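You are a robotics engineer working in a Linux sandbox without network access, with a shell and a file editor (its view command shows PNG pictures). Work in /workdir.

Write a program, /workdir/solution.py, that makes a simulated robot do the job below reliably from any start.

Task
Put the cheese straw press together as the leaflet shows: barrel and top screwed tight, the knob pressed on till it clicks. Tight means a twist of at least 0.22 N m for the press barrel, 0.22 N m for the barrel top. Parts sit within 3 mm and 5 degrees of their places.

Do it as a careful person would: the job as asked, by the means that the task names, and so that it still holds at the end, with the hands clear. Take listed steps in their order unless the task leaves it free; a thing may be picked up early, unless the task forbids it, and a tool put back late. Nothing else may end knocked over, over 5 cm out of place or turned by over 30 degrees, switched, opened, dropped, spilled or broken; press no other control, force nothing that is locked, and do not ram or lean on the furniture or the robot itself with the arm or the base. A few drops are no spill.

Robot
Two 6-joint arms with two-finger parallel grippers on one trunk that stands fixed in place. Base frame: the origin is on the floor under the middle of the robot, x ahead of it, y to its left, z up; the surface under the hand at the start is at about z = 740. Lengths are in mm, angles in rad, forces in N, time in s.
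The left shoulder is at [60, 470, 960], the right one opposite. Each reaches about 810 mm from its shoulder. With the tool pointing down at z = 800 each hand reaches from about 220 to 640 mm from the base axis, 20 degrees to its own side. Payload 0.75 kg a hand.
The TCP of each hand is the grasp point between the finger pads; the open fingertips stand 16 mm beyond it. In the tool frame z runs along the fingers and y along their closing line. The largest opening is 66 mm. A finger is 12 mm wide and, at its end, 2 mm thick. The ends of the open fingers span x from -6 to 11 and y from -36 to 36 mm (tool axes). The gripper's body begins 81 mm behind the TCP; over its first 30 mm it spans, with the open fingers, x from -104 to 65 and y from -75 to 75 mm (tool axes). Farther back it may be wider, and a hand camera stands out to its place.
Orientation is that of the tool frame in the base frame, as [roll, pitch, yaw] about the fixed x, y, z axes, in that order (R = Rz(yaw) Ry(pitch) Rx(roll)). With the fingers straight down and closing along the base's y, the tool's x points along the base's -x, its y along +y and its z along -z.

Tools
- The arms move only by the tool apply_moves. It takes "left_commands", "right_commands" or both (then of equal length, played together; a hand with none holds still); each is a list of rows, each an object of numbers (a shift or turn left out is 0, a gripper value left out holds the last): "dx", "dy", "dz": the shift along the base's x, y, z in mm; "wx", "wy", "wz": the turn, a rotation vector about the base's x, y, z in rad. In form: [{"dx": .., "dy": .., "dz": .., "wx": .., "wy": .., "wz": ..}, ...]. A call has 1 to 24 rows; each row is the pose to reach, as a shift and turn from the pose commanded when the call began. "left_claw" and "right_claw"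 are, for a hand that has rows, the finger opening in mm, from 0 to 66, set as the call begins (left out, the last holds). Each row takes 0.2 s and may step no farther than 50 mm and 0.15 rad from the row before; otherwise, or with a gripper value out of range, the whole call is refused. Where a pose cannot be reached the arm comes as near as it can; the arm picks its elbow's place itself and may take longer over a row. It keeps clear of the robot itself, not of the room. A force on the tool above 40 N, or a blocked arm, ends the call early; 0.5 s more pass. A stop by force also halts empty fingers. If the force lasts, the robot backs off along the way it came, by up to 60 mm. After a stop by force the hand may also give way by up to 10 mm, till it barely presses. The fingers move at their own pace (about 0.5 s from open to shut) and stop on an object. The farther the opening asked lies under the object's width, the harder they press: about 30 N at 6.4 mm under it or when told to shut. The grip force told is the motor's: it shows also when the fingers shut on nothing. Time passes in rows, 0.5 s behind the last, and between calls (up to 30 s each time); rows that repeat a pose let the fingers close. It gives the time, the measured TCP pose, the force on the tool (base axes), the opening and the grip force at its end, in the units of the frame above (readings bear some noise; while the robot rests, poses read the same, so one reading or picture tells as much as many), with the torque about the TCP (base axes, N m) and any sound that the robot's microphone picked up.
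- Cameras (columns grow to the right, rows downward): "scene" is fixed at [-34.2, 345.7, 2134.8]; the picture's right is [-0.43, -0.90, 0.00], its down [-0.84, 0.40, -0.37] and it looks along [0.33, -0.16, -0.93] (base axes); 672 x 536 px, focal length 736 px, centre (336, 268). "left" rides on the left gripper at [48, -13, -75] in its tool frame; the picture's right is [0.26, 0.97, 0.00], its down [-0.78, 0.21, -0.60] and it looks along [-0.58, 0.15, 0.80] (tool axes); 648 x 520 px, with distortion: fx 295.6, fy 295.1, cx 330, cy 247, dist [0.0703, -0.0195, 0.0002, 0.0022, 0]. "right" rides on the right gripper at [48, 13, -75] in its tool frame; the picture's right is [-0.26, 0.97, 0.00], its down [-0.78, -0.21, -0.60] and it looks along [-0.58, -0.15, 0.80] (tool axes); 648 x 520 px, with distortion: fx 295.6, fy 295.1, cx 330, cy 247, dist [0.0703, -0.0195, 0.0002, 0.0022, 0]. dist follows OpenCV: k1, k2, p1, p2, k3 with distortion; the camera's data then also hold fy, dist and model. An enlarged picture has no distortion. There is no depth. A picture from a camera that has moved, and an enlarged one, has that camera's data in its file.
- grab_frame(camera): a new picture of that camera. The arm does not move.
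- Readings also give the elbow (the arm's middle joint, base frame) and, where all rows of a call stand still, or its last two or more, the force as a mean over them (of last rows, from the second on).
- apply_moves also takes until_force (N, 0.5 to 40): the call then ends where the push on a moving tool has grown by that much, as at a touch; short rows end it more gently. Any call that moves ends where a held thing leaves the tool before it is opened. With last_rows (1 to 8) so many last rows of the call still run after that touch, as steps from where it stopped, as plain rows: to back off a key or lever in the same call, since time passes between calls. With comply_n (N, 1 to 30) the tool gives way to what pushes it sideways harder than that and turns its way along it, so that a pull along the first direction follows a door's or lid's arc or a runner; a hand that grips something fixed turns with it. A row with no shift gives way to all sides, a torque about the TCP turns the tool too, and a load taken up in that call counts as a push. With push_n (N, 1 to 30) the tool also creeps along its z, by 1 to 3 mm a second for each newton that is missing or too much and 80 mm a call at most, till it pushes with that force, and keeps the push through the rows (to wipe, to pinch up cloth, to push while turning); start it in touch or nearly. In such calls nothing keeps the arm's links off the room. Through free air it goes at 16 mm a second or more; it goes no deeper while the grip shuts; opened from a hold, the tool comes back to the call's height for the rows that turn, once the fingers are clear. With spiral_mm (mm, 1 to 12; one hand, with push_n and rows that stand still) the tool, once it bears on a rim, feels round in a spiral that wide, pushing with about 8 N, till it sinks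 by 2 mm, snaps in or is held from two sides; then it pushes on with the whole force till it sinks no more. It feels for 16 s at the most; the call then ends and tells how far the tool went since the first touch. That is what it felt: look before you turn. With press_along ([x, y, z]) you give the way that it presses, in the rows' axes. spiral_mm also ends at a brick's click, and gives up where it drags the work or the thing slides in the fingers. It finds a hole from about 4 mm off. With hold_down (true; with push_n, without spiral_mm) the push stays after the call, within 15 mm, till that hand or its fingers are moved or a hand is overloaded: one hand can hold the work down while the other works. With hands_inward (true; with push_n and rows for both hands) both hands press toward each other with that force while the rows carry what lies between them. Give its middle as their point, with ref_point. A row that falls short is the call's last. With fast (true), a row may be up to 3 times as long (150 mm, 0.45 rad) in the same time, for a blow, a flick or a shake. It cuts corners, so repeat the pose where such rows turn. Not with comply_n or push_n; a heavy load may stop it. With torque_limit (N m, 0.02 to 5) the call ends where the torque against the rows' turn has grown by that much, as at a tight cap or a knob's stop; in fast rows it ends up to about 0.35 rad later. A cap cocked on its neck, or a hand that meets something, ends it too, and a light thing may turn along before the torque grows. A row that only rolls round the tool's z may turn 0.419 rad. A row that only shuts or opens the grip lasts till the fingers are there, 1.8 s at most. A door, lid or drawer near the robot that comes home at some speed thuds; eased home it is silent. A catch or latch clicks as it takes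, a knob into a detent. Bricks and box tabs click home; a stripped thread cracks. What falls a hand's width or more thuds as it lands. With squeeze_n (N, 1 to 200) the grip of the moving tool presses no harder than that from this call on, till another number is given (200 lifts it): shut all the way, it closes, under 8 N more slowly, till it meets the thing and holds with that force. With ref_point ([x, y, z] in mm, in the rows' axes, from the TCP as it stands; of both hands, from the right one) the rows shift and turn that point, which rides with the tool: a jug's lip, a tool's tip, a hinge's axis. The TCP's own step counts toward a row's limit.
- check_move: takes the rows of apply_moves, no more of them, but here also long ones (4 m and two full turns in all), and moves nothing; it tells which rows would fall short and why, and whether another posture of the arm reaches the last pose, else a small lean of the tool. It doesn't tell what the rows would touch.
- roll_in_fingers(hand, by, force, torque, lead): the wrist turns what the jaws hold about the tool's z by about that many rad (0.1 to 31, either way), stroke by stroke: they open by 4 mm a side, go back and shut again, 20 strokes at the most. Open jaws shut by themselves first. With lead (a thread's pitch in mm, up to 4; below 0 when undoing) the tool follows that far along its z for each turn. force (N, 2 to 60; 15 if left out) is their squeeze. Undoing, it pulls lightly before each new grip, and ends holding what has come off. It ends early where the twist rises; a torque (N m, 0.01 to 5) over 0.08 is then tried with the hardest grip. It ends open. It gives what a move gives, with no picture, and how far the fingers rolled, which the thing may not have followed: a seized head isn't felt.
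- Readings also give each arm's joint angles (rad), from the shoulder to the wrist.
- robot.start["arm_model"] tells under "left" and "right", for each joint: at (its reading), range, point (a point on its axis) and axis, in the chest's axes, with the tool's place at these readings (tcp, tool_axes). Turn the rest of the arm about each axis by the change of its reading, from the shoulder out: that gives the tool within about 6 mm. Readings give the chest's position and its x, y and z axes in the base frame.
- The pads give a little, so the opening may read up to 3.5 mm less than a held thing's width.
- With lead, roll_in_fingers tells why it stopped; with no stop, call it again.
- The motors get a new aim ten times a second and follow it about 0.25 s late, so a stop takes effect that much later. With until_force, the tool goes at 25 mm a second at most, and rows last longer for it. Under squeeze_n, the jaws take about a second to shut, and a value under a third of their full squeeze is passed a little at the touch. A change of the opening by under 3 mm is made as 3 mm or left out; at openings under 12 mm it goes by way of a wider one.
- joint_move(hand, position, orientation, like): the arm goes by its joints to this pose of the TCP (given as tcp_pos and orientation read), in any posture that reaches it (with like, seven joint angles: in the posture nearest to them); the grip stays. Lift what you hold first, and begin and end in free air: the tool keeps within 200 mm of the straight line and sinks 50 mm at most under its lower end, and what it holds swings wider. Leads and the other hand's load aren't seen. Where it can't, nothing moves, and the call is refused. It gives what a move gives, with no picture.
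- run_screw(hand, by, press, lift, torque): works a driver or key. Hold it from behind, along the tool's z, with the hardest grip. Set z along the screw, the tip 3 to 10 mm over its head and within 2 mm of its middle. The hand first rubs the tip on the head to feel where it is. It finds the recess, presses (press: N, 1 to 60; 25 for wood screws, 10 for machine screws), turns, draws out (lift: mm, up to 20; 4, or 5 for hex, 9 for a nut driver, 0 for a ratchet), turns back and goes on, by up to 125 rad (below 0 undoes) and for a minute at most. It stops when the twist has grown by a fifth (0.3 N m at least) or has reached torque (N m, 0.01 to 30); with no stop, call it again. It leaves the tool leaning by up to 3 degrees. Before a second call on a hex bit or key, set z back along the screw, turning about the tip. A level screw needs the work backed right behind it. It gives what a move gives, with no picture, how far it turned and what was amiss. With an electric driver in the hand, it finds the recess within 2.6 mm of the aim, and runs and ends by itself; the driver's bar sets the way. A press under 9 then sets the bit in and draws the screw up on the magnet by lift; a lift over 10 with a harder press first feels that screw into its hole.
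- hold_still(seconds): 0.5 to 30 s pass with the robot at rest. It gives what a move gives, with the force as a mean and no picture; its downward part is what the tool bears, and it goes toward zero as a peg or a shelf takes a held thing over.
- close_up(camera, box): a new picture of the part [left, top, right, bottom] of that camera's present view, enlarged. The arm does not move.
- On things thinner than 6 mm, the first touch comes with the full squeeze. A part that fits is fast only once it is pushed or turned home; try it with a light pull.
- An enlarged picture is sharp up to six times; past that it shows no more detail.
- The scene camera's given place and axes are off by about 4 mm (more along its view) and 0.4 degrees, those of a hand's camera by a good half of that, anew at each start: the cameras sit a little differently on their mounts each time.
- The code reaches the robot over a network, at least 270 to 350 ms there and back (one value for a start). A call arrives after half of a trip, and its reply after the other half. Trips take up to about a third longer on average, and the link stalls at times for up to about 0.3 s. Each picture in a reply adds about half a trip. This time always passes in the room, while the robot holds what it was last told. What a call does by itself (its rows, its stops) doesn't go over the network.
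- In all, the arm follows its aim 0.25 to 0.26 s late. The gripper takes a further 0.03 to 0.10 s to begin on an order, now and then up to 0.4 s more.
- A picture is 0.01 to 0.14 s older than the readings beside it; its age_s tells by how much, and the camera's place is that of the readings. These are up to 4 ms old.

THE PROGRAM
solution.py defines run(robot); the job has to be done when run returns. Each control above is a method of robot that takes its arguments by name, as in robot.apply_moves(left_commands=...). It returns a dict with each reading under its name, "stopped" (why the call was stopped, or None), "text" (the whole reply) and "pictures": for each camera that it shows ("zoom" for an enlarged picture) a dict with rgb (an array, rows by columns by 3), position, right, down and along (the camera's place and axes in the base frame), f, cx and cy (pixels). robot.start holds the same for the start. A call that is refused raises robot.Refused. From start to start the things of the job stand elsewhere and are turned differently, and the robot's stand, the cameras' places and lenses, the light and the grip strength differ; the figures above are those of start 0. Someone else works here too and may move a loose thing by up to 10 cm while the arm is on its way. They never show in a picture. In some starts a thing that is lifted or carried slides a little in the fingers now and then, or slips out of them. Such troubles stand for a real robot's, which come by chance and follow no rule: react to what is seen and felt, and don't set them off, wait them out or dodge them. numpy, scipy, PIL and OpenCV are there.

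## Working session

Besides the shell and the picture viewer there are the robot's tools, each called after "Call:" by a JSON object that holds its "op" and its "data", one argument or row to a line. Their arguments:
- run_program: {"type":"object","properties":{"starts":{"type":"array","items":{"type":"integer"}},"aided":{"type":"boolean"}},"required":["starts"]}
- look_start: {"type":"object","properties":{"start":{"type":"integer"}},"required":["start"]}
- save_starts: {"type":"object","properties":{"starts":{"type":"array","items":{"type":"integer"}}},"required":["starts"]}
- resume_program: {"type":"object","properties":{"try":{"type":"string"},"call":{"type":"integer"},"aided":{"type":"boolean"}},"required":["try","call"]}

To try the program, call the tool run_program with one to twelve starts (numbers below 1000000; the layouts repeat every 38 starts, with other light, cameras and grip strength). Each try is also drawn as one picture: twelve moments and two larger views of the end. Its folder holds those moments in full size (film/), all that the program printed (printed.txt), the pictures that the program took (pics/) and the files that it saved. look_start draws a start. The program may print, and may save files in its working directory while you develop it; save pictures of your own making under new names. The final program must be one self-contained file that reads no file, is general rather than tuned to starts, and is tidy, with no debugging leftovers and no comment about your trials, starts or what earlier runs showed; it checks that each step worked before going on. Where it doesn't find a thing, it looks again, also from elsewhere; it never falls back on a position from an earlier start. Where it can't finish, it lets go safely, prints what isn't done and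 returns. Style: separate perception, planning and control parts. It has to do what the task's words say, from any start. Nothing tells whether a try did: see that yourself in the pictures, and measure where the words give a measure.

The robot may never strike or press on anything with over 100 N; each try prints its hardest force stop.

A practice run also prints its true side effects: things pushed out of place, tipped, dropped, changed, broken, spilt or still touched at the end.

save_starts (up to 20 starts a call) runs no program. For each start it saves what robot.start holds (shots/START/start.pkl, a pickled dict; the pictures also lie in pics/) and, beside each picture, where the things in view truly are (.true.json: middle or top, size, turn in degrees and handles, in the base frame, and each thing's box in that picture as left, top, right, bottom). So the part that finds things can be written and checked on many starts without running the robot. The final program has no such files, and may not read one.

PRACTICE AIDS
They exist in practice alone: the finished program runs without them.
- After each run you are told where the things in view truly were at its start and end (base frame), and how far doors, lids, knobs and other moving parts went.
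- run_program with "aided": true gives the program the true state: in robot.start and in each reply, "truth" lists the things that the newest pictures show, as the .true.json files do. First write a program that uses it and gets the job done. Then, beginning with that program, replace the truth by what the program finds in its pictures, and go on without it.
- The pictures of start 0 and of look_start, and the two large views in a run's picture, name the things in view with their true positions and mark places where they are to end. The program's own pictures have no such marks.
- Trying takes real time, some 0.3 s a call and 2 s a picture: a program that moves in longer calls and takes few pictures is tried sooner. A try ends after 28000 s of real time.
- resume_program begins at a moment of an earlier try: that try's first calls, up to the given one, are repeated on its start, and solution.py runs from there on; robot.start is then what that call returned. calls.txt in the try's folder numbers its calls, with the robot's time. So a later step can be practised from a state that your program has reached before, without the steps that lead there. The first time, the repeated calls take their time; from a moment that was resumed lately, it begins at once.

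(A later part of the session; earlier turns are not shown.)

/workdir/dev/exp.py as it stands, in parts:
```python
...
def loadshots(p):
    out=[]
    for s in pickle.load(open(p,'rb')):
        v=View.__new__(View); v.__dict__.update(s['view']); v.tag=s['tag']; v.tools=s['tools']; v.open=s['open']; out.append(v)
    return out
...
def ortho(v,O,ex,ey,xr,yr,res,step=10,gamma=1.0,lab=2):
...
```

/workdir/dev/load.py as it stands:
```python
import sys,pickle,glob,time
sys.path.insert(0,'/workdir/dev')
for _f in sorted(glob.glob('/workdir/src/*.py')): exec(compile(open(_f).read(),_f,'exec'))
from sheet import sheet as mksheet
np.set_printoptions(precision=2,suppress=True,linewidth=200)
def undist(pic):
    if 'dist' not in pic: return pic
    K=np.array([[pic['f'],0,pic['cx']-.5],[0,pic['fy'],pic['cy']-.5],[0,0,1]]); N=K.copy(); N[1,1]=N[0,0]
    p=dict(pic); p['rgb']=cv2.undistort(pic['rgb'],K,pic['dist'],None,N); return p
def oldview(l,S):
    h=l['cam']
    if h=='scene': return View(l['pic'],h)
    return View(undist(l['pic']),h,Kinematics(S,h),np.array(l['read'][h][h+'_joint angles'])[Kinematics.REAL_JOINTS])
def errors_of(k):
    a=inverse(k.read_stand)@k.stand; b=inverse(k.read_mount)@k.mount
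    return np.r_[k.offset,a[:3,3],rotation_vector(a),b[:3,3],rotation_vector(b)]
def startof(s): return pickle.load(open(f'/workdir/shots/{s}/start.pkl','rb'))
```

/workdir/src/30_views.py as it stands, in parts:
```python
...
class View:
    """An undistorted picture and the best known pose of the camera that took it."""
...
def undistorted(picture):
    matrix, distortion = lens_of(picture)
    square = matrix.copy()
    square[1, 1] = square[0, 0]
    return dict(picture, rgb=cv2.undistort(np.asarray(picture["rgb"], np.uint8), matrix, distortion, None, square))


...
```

```bash
cd /workdir; cat runs/020_start0/printed.txt | cut -c1-220 | sed 's/  */ /g' | head -70; tail -2 runs/020_start0/calls.txt
```

```text
 twist 0.00 t 562 tcp [455.72 150.72 881.43] lag [ 0. -25. -5. -0. 1. -6.] F [-0.4 -0.2 -5.8] M [-0.05 -0.06 -0.15] open 56.3 29.1 
 q6 0.006 R [-0.09 0.13 0.16] top [463.0, 151.0, 872.0] yaw 125.0 tilt 1 | barrel [462.0, 151.0, 820.0] yaw -164.0 tilt 1
 twist 0.01 t 564 tcp [455.73 150.66 881.72] lag [ -1. -24. -5. 1. 0. -18.] F [-1.8 1.1 -7.5] M [-0.09 -0.09 -0.02] open 56.3 28.3 
 q6 0.008 R [-0.08 0.11 0.02] top [463.0, 151.0, 872.0] yaw 125.0 tilt 1 | barrel [462.0, 151.0, 821.0] yaw -164.0 tilt 1
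 twist 0.02 t 565 tcp [455.64 150.75 882.18] lag [ -1. -24. -4. 1. -2. -29.] F [-1.9 1.3 -7.9] M [-0.08 -0.09 0.1 ] open 56.3 28.8 
 q6 0.009 R [-0.1 0.1 -0.05] top [463.0, 151.0, 873.0] yaw 125.0 tilt 1 | barrel [462.0, 151.0, 821.0] yaw -164.0 tilt 1
 twist 0.03 t 567 tcp [456.3 150.37 882.28] lag [ -1. -23. -5. 2. 3. -37.] F [ 3.4 -2.8 -4.8] M [0.1 0.2 0.1] open 56.3 29.5 
 q6 0.007 R [-0.13 -0.01 -0.11] top [463.0, 150.0, 873.0] yaw 125.0 tilt 0 | barrel [463.0, 151.0, 821.0] yaw -164.0 tilt 0
 twist 0.04 t 569 tcp [456.29 150.36 882.38] lag [ -1. -23. -5. 2. 3. -47.] F [ 0.4 -0.5 -6.5] M [-0.02 0.01 0.23] open 56.3 28.4 
 q6 0.007 R [-0.09 0.02 -0.19] top [463.0, 150.0, 873.0] yaw 125.0 tilt 0 | barrel [463.0, 151.0, 821.0] yaw -164.0 tilt 0
 twist 0.05 t 571 tcp [456.38 150.37 882.57] lag [ -1. -23. -4. 2. 3. -55.] F [-0.3 -0.6 -7. ] M [-0.05 -0.02 0.35] open 56.3 28.4 
 q6 0.005 R [-0.08 -0.03 -0.31] top [463.0, 150.0, 873.0] yaw 125.0 tilt 0 | barrel [463.0, 151.0, 822.0] yaw -164.0 tilt 0
 twist 0.06 t 573 tcp [456.37 150.48 882.78] lag [ -0. -23. -4. 2. 1. -62.] F [-0.5 -0.5 -7.2] M [-0.07 -0.11 0.45] open 56.3 28.8 
 q6 0.002 R [-0.08 -0.01 -0.41] top [464.0, 150.0, 873.0] yaw 124.0 tilt 0 | barrel [463.0, 151.0, 822.0] yaw -164.0 tilt 0
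 twist 0.07 t 575 tcp [456.07 150.51 883.35] lag [ -0. -23. -2. 2. -3. -54.] F [-3. 1.5 -7.8] M [-0.05 -0.06 0.36] open 56.2 28.3 
 q6 -0.016 R [-0.08 0.01 -0.31] top [464.0, 150.0, 874.0] yaw 124.0 tilt 1 | barrel [464.0, 151.0, 822.0] yaw -164.0 tilt 1
 twist 0.08 t 576 tcp [456.17 150.39 883.67] lag [ -1. -23. -1. 2. -4. -48.] F [-2.5 1.4 -7.3] M [ 0. -0.02 0.22] open 56.2 28.0 
 q6 -0.032 R [-0.08 0. -0.21] top [464.0, 150.0, 874.0] yaw 124.0 tilt 1 | barrel [464.0, 151.0, 823.0] yaw -164.0 tilt 1
 twist 0.10 t 578 tcp [456.74 150.19 884.06] lag [ 0. -22. -1. 1. -1. -58.] F [ 1.1 -1.7 -5.2] M [0.1 0.18 0.44] open 56.0 28.2 
 q6 -0.042 R [-0.03 -0.06 -0.43] top [465.0, 150.0, 874.0] yaw 124.0 tilt 1 | barrel [464.0, 150.0, 823.0] yaw -164.0 tilt 1
 twist 0.12 t 580 tcp [456.83 150.19 884.16] lag [ -0. -22. -0. 2. -1. -57.] F [-0.4 -0.2 -6.4] M [-0.03 -0.01 0.46] open 56.0 27.2 
 q6 -0.063 R [-0.04 0.01 -0.42] top [465.0, 150.0, 874.0] yaw 123.0 tilt 1 | barrel [464.0, 150.0, 823.0] yaw -165.0 tilt 1
 twist 0.16 t 582 tcp [456.74 150.27 884.26] lag [ -0. -22. -1. 2. -1. -53.] F [-1. 0.3 -6.7] M [-0.09 -0.09 0.4 ] open 56.0 27.6 
 q6 -0.107 R [-0.05 0.03 -0.35] top [465.0, 150.0, 875.0] yaw 120.0 tilt 1 | barrel [464.0, 150.0, 823.0] yaw -167.0 tilt 1
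 twist 0.20 t 584 tcp [456.99 150.51 884.48] lag [ 3. -21. -0. -4. -2. -48.] F [-0.4 0.4 -6.3] M [-0.02 0.08 0.35] open 56.0 27.7 
 q6 -0.152 R [ 0.01 0.05 -0.31] top [465.0, 150.0, 875.0] yaw 118.0 tilt 1 | barrel [464.0, 150.0, 823.0] yaw -170.0 tilt 1
 twist 0.30 t 586 tcp [457.03 150.99 884.4 ] lag [ 3. -21. -1. -2. -2. -33.] F [ 0.8 0.5 -5.6] M [0.04 0.14 0.05] open 56.0 27.9 
 q6 -0.267 R [ 0.01 0.02 -0.1 ] top [465.0, 149.0, 875.0] yaw 111.0 tilt 1 | barrel [464.0, 150.0, 823.0] yaw -176.0 tilt 1
 twist 0.10 t 588 tcp [455.95 150.17 884.34] lag [ -1. -21. -1. 0. -4. 0.] F [-0.2 -0.2 -4.4] M [ 0.04 0.26 -0.31] open 54.9 24.7 
 q6 -0.100 R [0.04 0.11 0.25] top [469.0, 148.0, 874.0] yaw 110.0 tilt 1 | barrel [468.0, 148.0, 823.0] yaw -177.0 tilt 1
 twist 0.05 t 590 tcp [455.49 149.88 884.34] lag [ -2. -21. -1. 2. -5. 2.] F [-1.4 0.6 -5.4] M [ 0.09 0.25 -0.34] open 54.9 24.7 
 q6 -0.052 R [0.07 0.1 0.33] top [468.0, 148.0, 874.0] yaw 113.0 tilt 1 | barrel [467.0, 148.0, 823.0] yaw -177.0 tilt 1
 twist 0.00 t 592 tcp [454.95 149.32 884.54] lag [ -4. -21. -1. 2. -6. -19.] F [-3.3 1.3 -6.9] M [ 0.14 0.18 -0.1 ] open 54.9 24.8 
 q6 0.019 R [-0.02 0.08 0.04] top [468.0, 149.0, 874.0] yaw 117.0 tilt 1 | barrel [467.0, 148.0, 823.0] yaw -177.0 tilt 1
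grip collar t 612 tcp [387.24 130.36 774.82] [ 2.49 -1.85 7.82 -0.48 -0.76 -0.08] lag [ 0. -24. -5. 0. 3. 0.] F [-5.6 6.6 9.7] M [-0.54 -0.22 -0.07] open 0.0 23.4 
grip collar t 625 tcp [381.34 138.35 757. ] [ -3.41 6.13 -10. 1.1 0.91 -0.29] lag [ -0. -24. -4. -0. 1. 2.] F [-0.2 2.7 4.9] M [-0.7 0.06 -0.11] open 24.4 30.0 
hold [-3.22 2.35 16.93]
hold [-3.89 -0.63 17.57]
collar over t 645 tcp [484.94 130.38 941.93] [ 0.2 0.47 5.36 -0.11 -0.19 0.04] lag [ 1. -46. 1. 0. -2. -3.] F [ 8.1 -5.5 1. ] M [0.04 0.13 0.02] open 24.3 30.3 
collar [490.0, 129.0, 934.0] yaw -156.0 tilt 2 | plunger [489.0, 129.0, 837.0] yaw -31.0 tilt 0
in -3 t 649 tcp [483.63 131.26 928.24] [-1.11 1.35 -8.33 0.55 0.6 -0. ] lag [ 0. -9. 0. 1. -8. 0.] F [-4.6 3.3 -0.4] M [0.01 0.03 0.01] open 24.3 30.2 
 collar [488.0, 130.0, 920.0] yaw -156.0 tilt 0 | plunger [489.0, 129.0, 837.0] yaw -31.0 tilt 0
in -8 t 651 tcp [484.57 130.24 929.09] [-0.18 0.34 -7.48 -0.12 -0.06 0.05] lag [ 1. -47. 0. -1. -2. -0.] F [ 8.1 -6. 0.8] M [ 0.04 0.11 -0.03] open 24.3 30.0 
 collar [489.0, 129.0, 921.0] yaw -156.0 tilt 1 | plunger [489.0, 129.0, 837.0] yaw -31.0 tilt 0
in -12 t 653 tcp [484.07 130.58 918.01] [ -0.67 0.67 -18.56 0.36 0.53 0.05] lag [ 0. -11. -0. -1. -2. -0.] F [-3.6 2.4 -0.2] M [-0.07 -0.1 0.04] open 24.3 30.5 
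 collar [489.0, 130.0, 910.0] yaw -156.0 tilt 1 | plunger [489.0, 130.0, 837.0] yaw -31.0 tilt 0
in -16 t 655 tcp [484.79 130.88 919.62] [ 0.04 0.97 -16.95 0.16 0.12 0.05] lag [ 1. -52. 4. 1. -7. 0.] F [ 4.4 -3.2 -0.7] M [-0.06 -0.01 0. ] open 24.3 30.0 
 collar [489.0, 130.0, 912.0] yaw -156.0 tilt 1 | plunger [489.0, 129.0, 837.0] yaw -31.0 tilt 0
in -25 t 658 tcp [484.24 130.73 908.84] [ -0.51 0.82 -27.73 0.18 0.1 0. ] lag [ 0. -2. -3. 1. -0. -0.] F [ 0.7 -0.5 1.8] M [0.06 0.12 0.03] open 24.3 30.1 
 collar [489.0, 130.0, 901.0] yaw -156.0 tilt 1 | plunger [489.0, 130.0, 838.0] yaw -31.0 tilt 0
in -36 t 660 tcp [484.48 130.71 897.06] [ -0.26 0.8 -39.51 0.4 0.32 0.01] lag [ 0. -9. 7. 2. -8. -0.] F [-1. 0.5 3.8] M [0.12 0.12 0.02] open 24.3 29.7 
 collar [489.0, 130.0, 889.0] yaw -156.0 tilt 1 | plunger [489.0, 129.0, 837.0] yaw -31.0 tilt 0
collar [489.0, 130.0, 889.0] yaw -156.0 tilt 0 | plunger [489.0, 129.0, 837.0] yaw -31.0 tilt 0 | top [489.0, 130.0, 871.0] yaw 128.0 tilt 0
grip knob t 687 tcp [393.89 -12.7 786.31] [-1.55 1.35 -1.69 0.42 0.42 -0.03] lag [ 0. -29. -4. 0. -3. -0.] F [-1.7 2.4 -2. ] M [-0.12 -0.09 0. ] open 38.5 30.4 
hold [ 0.65 3.34 33.31]
hold [ 0.49 -0.31 33.58]
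knob over t 707 tcp [487.93 126.4 961.09] [-0.05 -0.55 8.51 -0.17 -0.16 -0.01] lag [ -1. -47. 13. 2. -11. -0.] F [ 6.2 -4.6 1.5] M [ 0.04 0.09 -0.02] open 38.5 30.2 
knob [489.0, 128.0, 941.0] yaw -136.0 tilt 0 | plunger [489.0, 129.0, 837.0] yaw -31.0 tilt 0
in -2 t 710 tcp [487.2 127.16 946.69] [-0.77 0.21 -5.9 0.12 0.23 -0.05] lag [ -0. -27. -12. -1. 7. 1.] F [ 5.3 -3.9 0.9] M [ 0.12 0.04 -0.01] open 38.5 29.9 
 knob [488.0, 129.0, 928.0] yaw -136.0 tilt 0 | plunger [489.0, 129.0, 838.0] yaw -31.0 tilt 0
in -4 t 713 tcp [487.92 126.35 948.3 ] [-0.05 -0.59 -4.29 -0.11 -0.01 -0. ] lag [ -0. -27. -12. -1. 3. -0.] F [ 2.1 -1.2 0.2] M [0.04 0.1 0. ] open 38.5 30.1 
 knob [489.0, 128.0, 930.0] yaw -136.0 tilt 0 | plunger [489.0, 129.0, 838.0] yaw -30.0 tilt 0
in -6 t 715 tcp [486.88 127.31 943.91] [-1.09 0.36 -8.67 0.17 0.33 -0.07] lag [ -0. -27. -7. -1. 1. 1.] F [ 5. -4. 0.9] M [ 0.1 0.09 -0.03] open 38.5 29.4 
 knob [488.0, 129.0, 925.0] yaw -136.0 tilt 0 | plunger [488.0, 130.0, 838.0] yaw -30.0 tilt 0
in -8 t 717 tcp [487.95 126.42 942.52] [ -0.02 -0.52 -10.06 -0.06 0.02 -0.04] lag [ -0. -28. -10. -1. 5. 0.] F [ 4.7 -2.9 2.2] M [ 0.14 0.17 -0.05] open 38.5 30.0 
 knob [489.0, 128.0, 924.0] yaw -136.0 tilt 0 | plunger [489.0, 129.0, 838.0] yaw -30.0 tilt 0
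in -10 t 719 tcp [487.71 127.45 942.49] [ -0.27 0.51 -10.09 -0.01 0.01 -0.02] lag [ 1. -24. -5. -0. 4. 1.] F [ 6.1 -4.3 6.8] M [ 0.17 0.07 -0.01] open 38.5 30.3 
 knob [489.0, 129.0, 924.0] yaw -136.0 tilt 0 | plunger [489.0, 130.0, 837.0] yaw -30.0 tilt 0
in -12 t 721 tcp [488.32 126.91 942.41] [ 0.34 -0.03 -10.18 -0.12 -0.22 0.02] lag [ 0. -2. -5. 1. -0. -0.] F [-0.1 -0. 8.3] M [0.11 0.22 0. ] open 38.5 30.2 
 knob [490.0, 129.0, 924.0] yaw -136.0 tilt 0 | plunger [489.0, 129.0, 838.0] yaw -30.0 tilt 0
436 738.2 s grab_frame
437 743.8 s apply_moves
```

```bash
cd /workdir
cat > /tmp/c.py <<'E'
import json,glob
for s in range(20):
    T={}
    for f in glob.glob(f'/workdir/shots/{s}/pics/*.true.json'):
        for t in json.load(open(f))['things']:
            k=t['name'].split()[-1]
            if k=='board': k+=str(int(t['centre'][1]>200))
            T[k]=t
    print(s,' '.join('%s(%d,%d,%d%s)'%(k,*T[k]['centre'],(' T%d y%d'%(T[k]['tilt'],T[k]['yaw']) if T[k]['tilt'] else (' y%d'%T[k]['yaw'] if k[0:2] in('bo','le') else ''))) for k in ['ring','die','barrel','plunger','yoke','top','collar','knob','board0','board1','leaflet'] if k in T))
E
python /tmp/c.py
```

```text
0 ring(461,154,758) die(545,423,756) barrel(573,252,795) plunger(382,-104,832) yoke(393,593,755) top(392,252,748) collar(383,134,749) knob(569,-10,765) board0(450,-100,745 y-92) board1(459,514,745 y-74) leaflet(800,235,873 y-81)
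1 ring(491,119,758) die(445,43,746) barrel(570,495,805) plunger(619,-193,822) yoke(334,137,745) top(370,-117,758) collar(306,-229,759) knob(586,48,755) board0(441,-162,745 y-85)
2 ring(534,206,758) die(377,172,746) barrel(609,396,805) plunger(541,-223,832) yoke(376,312,745) top(593,94,748) collar(311,-107,759) knob(369,18,765) board0(458,-104,745 y-93)
3 ring(410,214,758) die(452,340,746) barrel(487,549,805) plunger(516,-204,832) yoke(316,519,755) top(291,23,757 T18 y165) collar(471,72,749) knob(452,-215,765) board0(404,-112,745 y-92)
4 ring(413,281,758) die(487,584,756) barrel(297,514,805) plunger(372,-275,753 T96 y161) yoke(523,299,745) top(315,-28,758) collar(476,-163,759) knob(506,31,765) board0(382,-25,745 y-101) board1(432,548,745 y-86) leaflet(744,226,873 y-94)
5 ring(390,113,758) die(514,196,746) barrel(363,323,805) plunger(346,-58,832) yoke(464,507,755) top(291,104,748) collar(497,-130,759) knob(441,62,755 T180 y-91) board0(388,-138,745 y-97) board1(387,444,745 y-85) leaflet(708,160,873 y-84)
6 ring(496,293,758) die(440,498,756) barrel(328,396,795) plunger(490,191,822) yoke(321,659,755) top(532,-36,758) collar(534,86,759) knob(385,224,755) board0(437,-9,745 y-90)
7 ring(513,159,758) die(440,332,746) barrel(426,637,805) plunger(616,-89,832) yoke(541,462,755) top(615,-236,756 T15 y-51) collar(338,-143,759) knob(660,59,755) board0(478,-113,745 y-88)
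8 ring(446,182,758) die(311,80,746) barrel(324,397,805) plunger(416,105,772 T81 y-6) yoke(523,488,755) top(553,-32,754 T12 y77) collar(531,113,749) knob(332,-225,765) board0(415,-141,745 y-107) board1(437,417,745 y-104)
9 ring(476,105,758) die(589,375,756) barrel(331,253,795) plunger(558,92,822) yoke(435,609,753 T10 y144) top(316,-240,758) collar(394,61,749) knob(491,-265,765) board0(452,-148,745 y-99) board1(454,474,745 y-84)
10 ring(475,160,758) die(604,199,746) barrel(597,564,805) plunger(701,-83,753 T96 y-110) yoke(471,621,754 T9 y-76) top(485,-208,758) collar(327,121,749) knob(530,-124,765) board0(431,-87,745 y-97)
11 ring(496,71,758) die(406,197,751 T13 y-127) barrel(642,350,766 T88 y-92) plunger(714,-249,753 T96 y85) yoke(338,302,755) top(431,-46,755 T14 y12) collar(347,-129,759) knob(416,-321,755) board0(447,-187,745 y-96)
12 ring(435,97,758) die(531,338,756) barrel(321,434,805) plunger(457,3,822) yoke(471,184,745) top(551,84,748) collar(417,-145,759) knob(502,-205,765) board0(415,-209,745 y-80) board1(397,419,745 y-89)
13 ring(435,250,758) die(331,196,746) barrel(340,338,795) plunger(391,-289,753 T96 y136) yoke(462,660,755) top(548,267,748) collar(443,83,749) knob(417,144,755) board0(439,-57,745 y-93) board1(410,579,745 y-78)
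14 ring(465,195,758) die(504,331,746) barrel(359,317,795) plunger(421,95,822) yoke(560,469,755) top(354,-108,758) collar(559,-91,759) knob(525,60,755) board0(430,-110,745 y-89)
15 ring(452,58,758) die(283,311,756) barrel(275,168,766 T88 y169) plunger(430,-168,832) yoke(393,436,755) top(615,113,748) collar(408,-51,749) knob(609,-140,765) board0(483,-221,745 y-85) board1(426,340,745 y-98)
16 ring(426,109,758) die(517,214,746) barrel(595,289,766 T88 y87) plunger(466,-213,832) yoke(395,554,753 T16 y-11) top(360,32,748) collar(593,-258,752 T90 y-88) knob(307,-91,765) board0(420,-169,745 y-90)
17 ring(421,280,758) die(329,642,756) barrel(460,739,805) plunger(289,-54,832) yoke(519,518,755) top(531,358,748) collar(536,124,754 T35 y-114) knob(360,120,765) board0(439,6,745 y-102) board1(427,626,745 y-80) leaflet(755,318,873 y-86)
18 ring(441,119,758) die(464,335,756) barrel(598,227,795) plunger(607,-55,832) yoke(412,488,755) top(349,72,748) collar(569,78,749) knob(518,-238,765) board0(451,-139,745 y-96) board1(421,428,745 y-90) leaflet(770,162,873 y-84)
19 ring(416,160,758) die(354,323,746) barrel(575,267,795) plunger(550,-108,832) yoke(479,412,755) top(307,117,748) collar(404,-216,759) knob(341,-153,765) board0(438,-99,745 y-92)
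```

View /workdir/pics/scenes0.png

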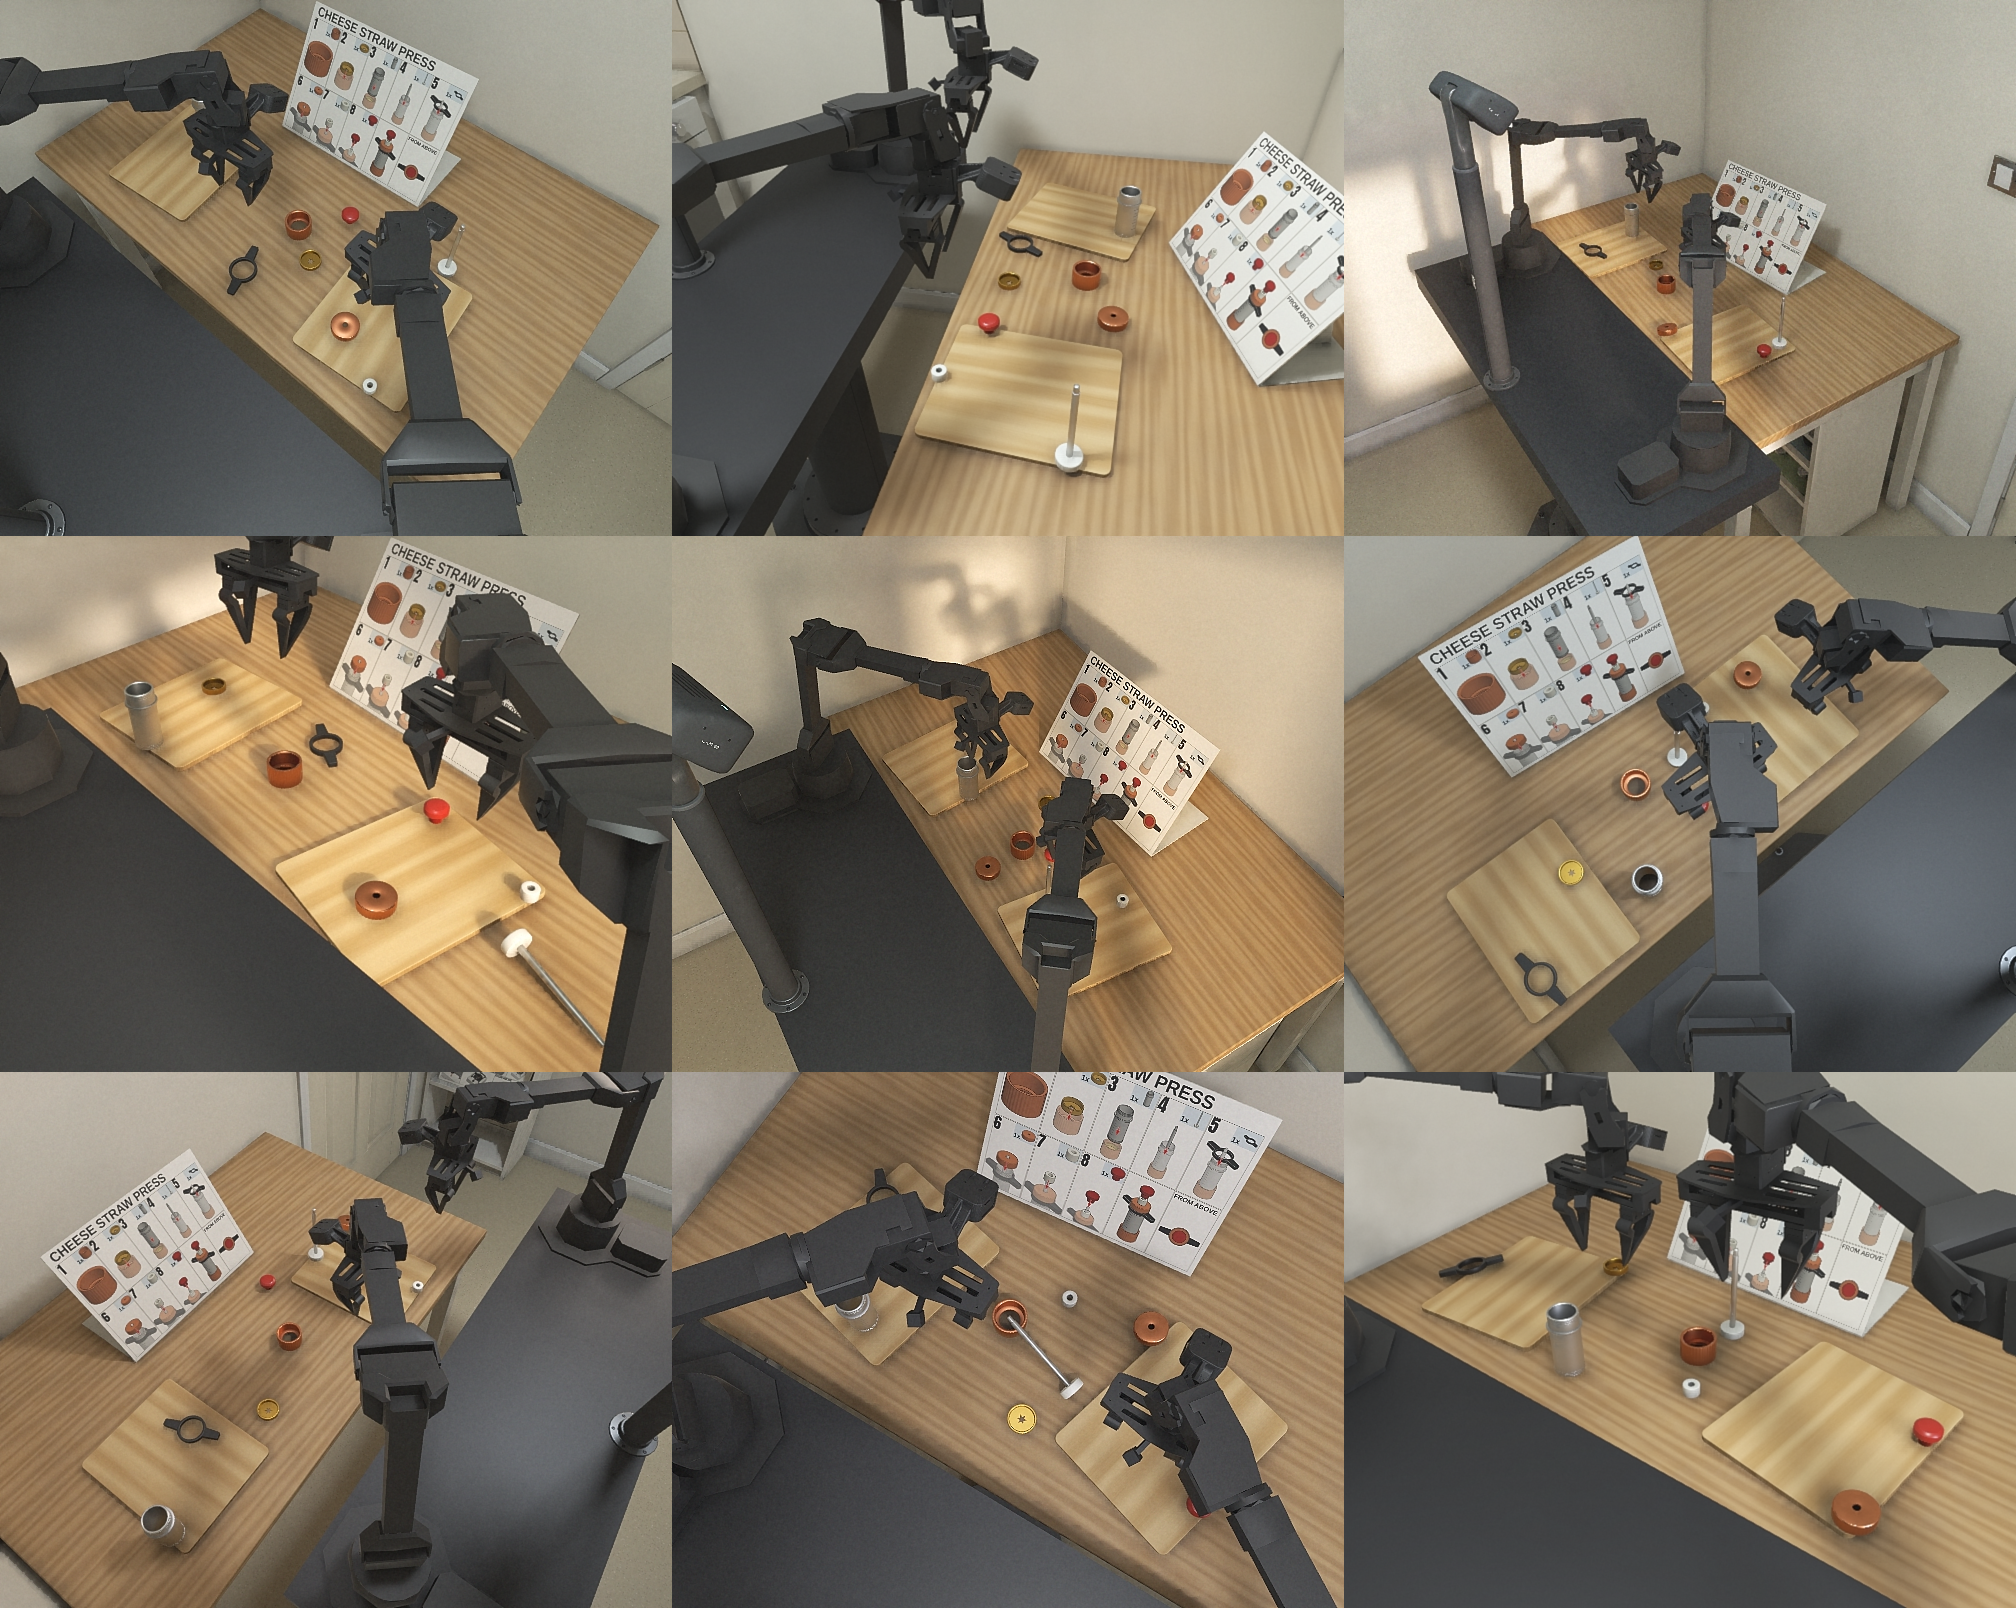

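```bash
cd /workdir; df -h . | tail -1; du -sh runs; cat > /tmp/d.py <<'E'
import sys; sys.path.insert(0,'/workdir/dev')
from exp import *
ims=[]
for s in (3,5,7,2):
    v=View(undistorted(startof(s)['pictures']['scene']),'scene')
    ims.append(ortho(v,np.array([0,0,833.]),np.array([0,-1.,0]),np.array([1.,0,0]),(-750,750),(-350,400),0.6,step=50,gamma=0.6))
V=loadshots('runs/012_start0/shots.pkl'); ims+= [v.rgb[:450] for v in V if v.tag in('collar pre','collar own')]
mksheet(ims,2,'/workdir/pics/a.png')
E
python /tmp/d.py; grep -n "" runs/012_start0/printed.txt | sed -n 11,13p | cut -c1-100
```

```text
/dev/vda        252G  2.3G   79G   3% /
794M	runs
11:collar above   t 135 tcp [382.64 134.41 796.18] [-0.36  0.41 -0.82 -0.17 -0.09  0.08] lag [-3. -3
12:down           t 138 tcp [382.33 135.15 765.67] [-0.67  1.15 -1.33  0.22  0.29  0.12] lag [ 1. -5
13:grip           t 141 tcp [382.65 135.35 765.99] [ 0.32  0.2   0.32  0.12 -0.    0.03] lag [  0. -
```

View /workdir/pics/a.png

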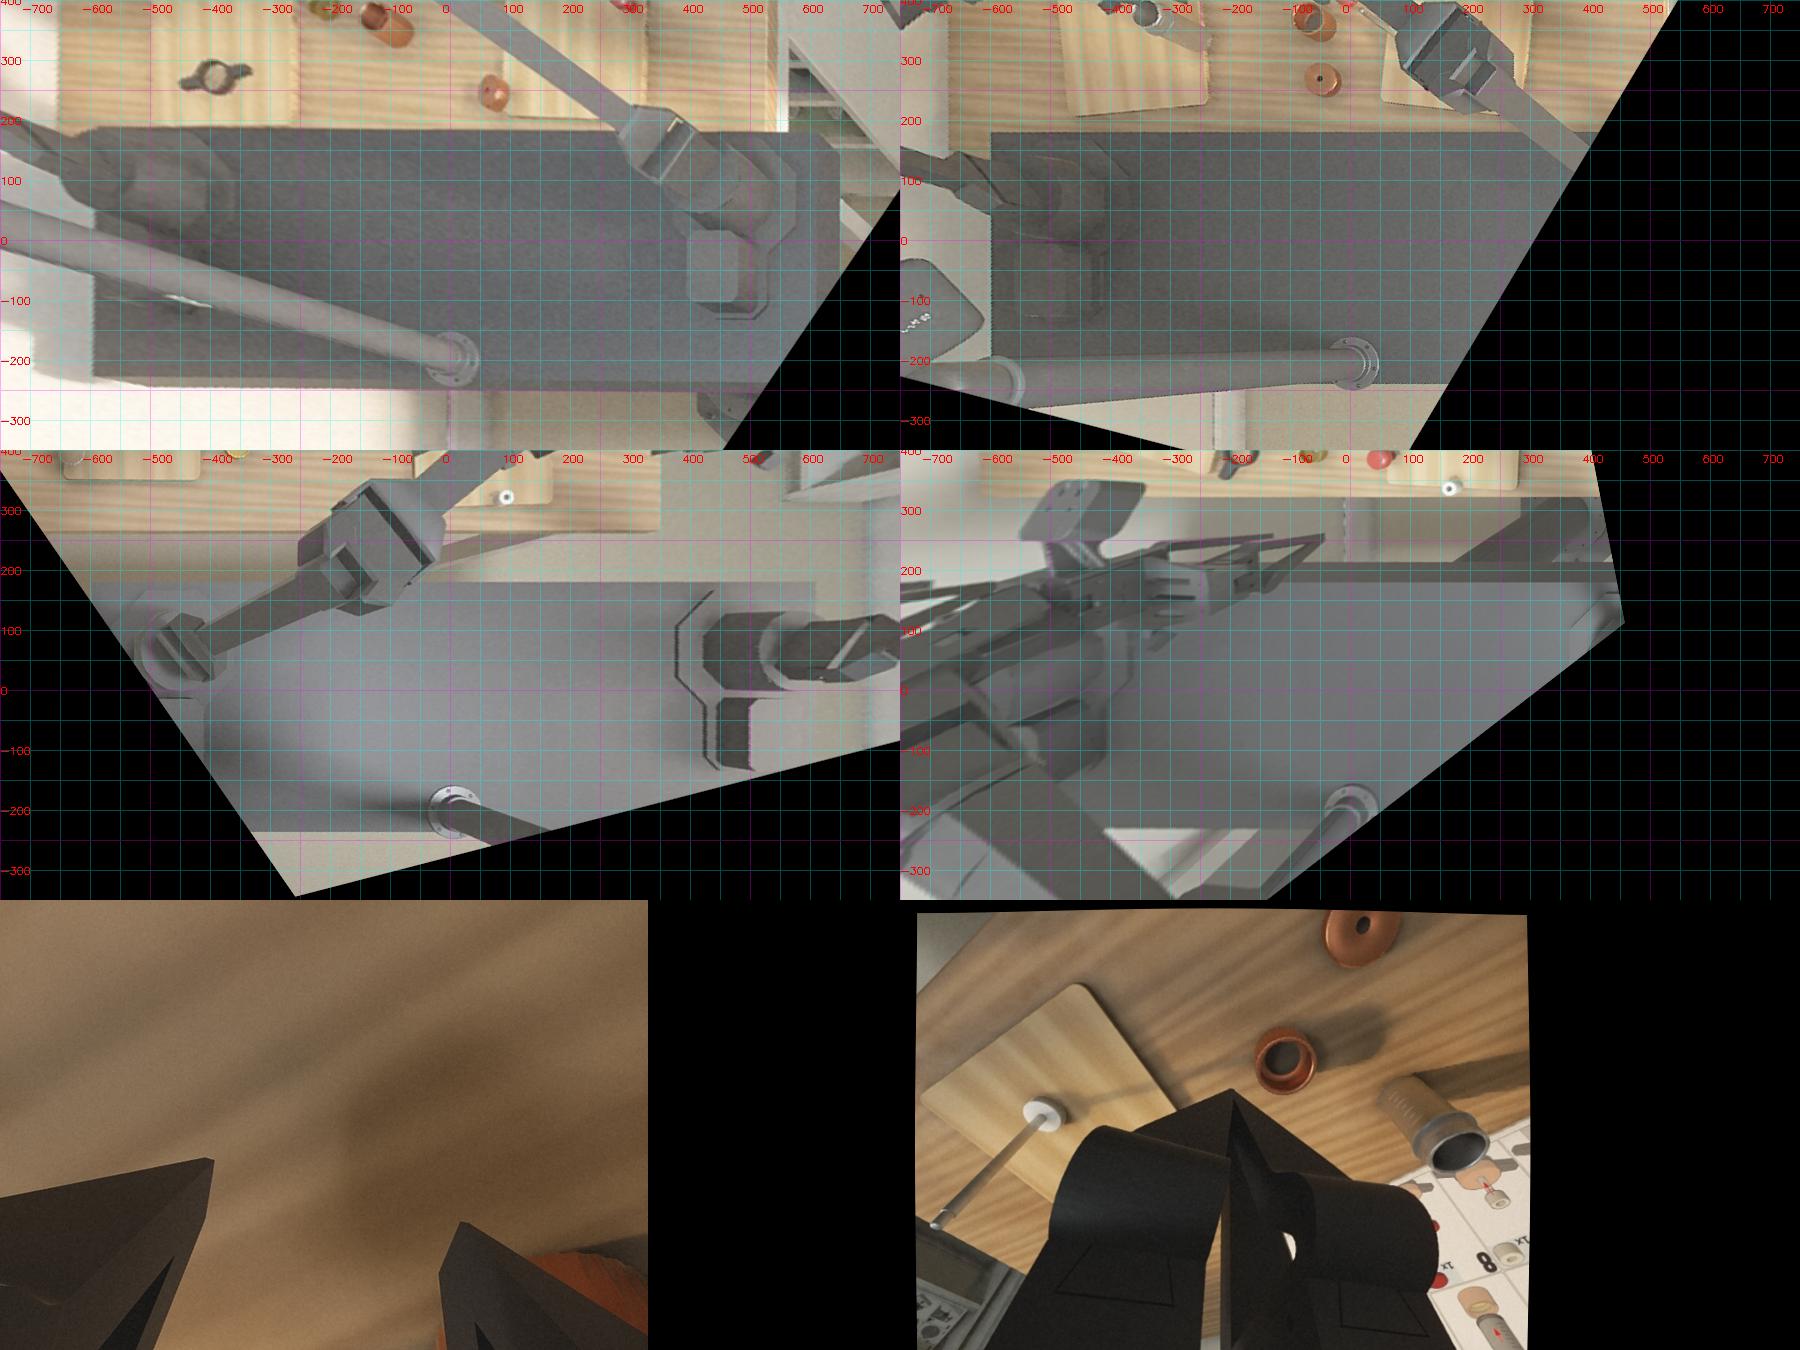

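```bash
cd /workdir; ls; ls src dev; wc -l src/* dev/*.py
```

```text
dev
pics
runs
shots
solution.py
src
start0
dev:
__pycache__
cal
cal1.pkl
cal1.py
cal2.py
cal3.pkl
cal3.py
cal4.pkl
cal4.py
cal5.py
cal6.py
cal7.py
chk.py
exp.py
fr.py
fr2.py
lib0.py
load.py
portraits.py
sheet.py
t.py

src:
00_geometry.py
10_kinematics.py
30_views.py
35_calibration.py
60_control.py
  130 src/00_geometry.py
   96 src/10_kinematics.py
   97 src/30_views.py
  176 src/35_calibration.py
  173 src/60_control.py
   58 dev/cal1.py
   44 dev/cal2.py
   21 dev/cal3.py
   10 dev/cal4.py
   44 dev/cal5.py
   45 dev/cal6.py
   13 dev/cal7.py
    9 dev/chk.py
  117 dev/exp.py
   18 dev/fr.py
    8 dev/fr2.py
   75 dev/lib0.py
   17 dev/load.py
   16 dev/portraits.py
   11 dev/sheet.py
   13 dev/t.py
 1191 total
```

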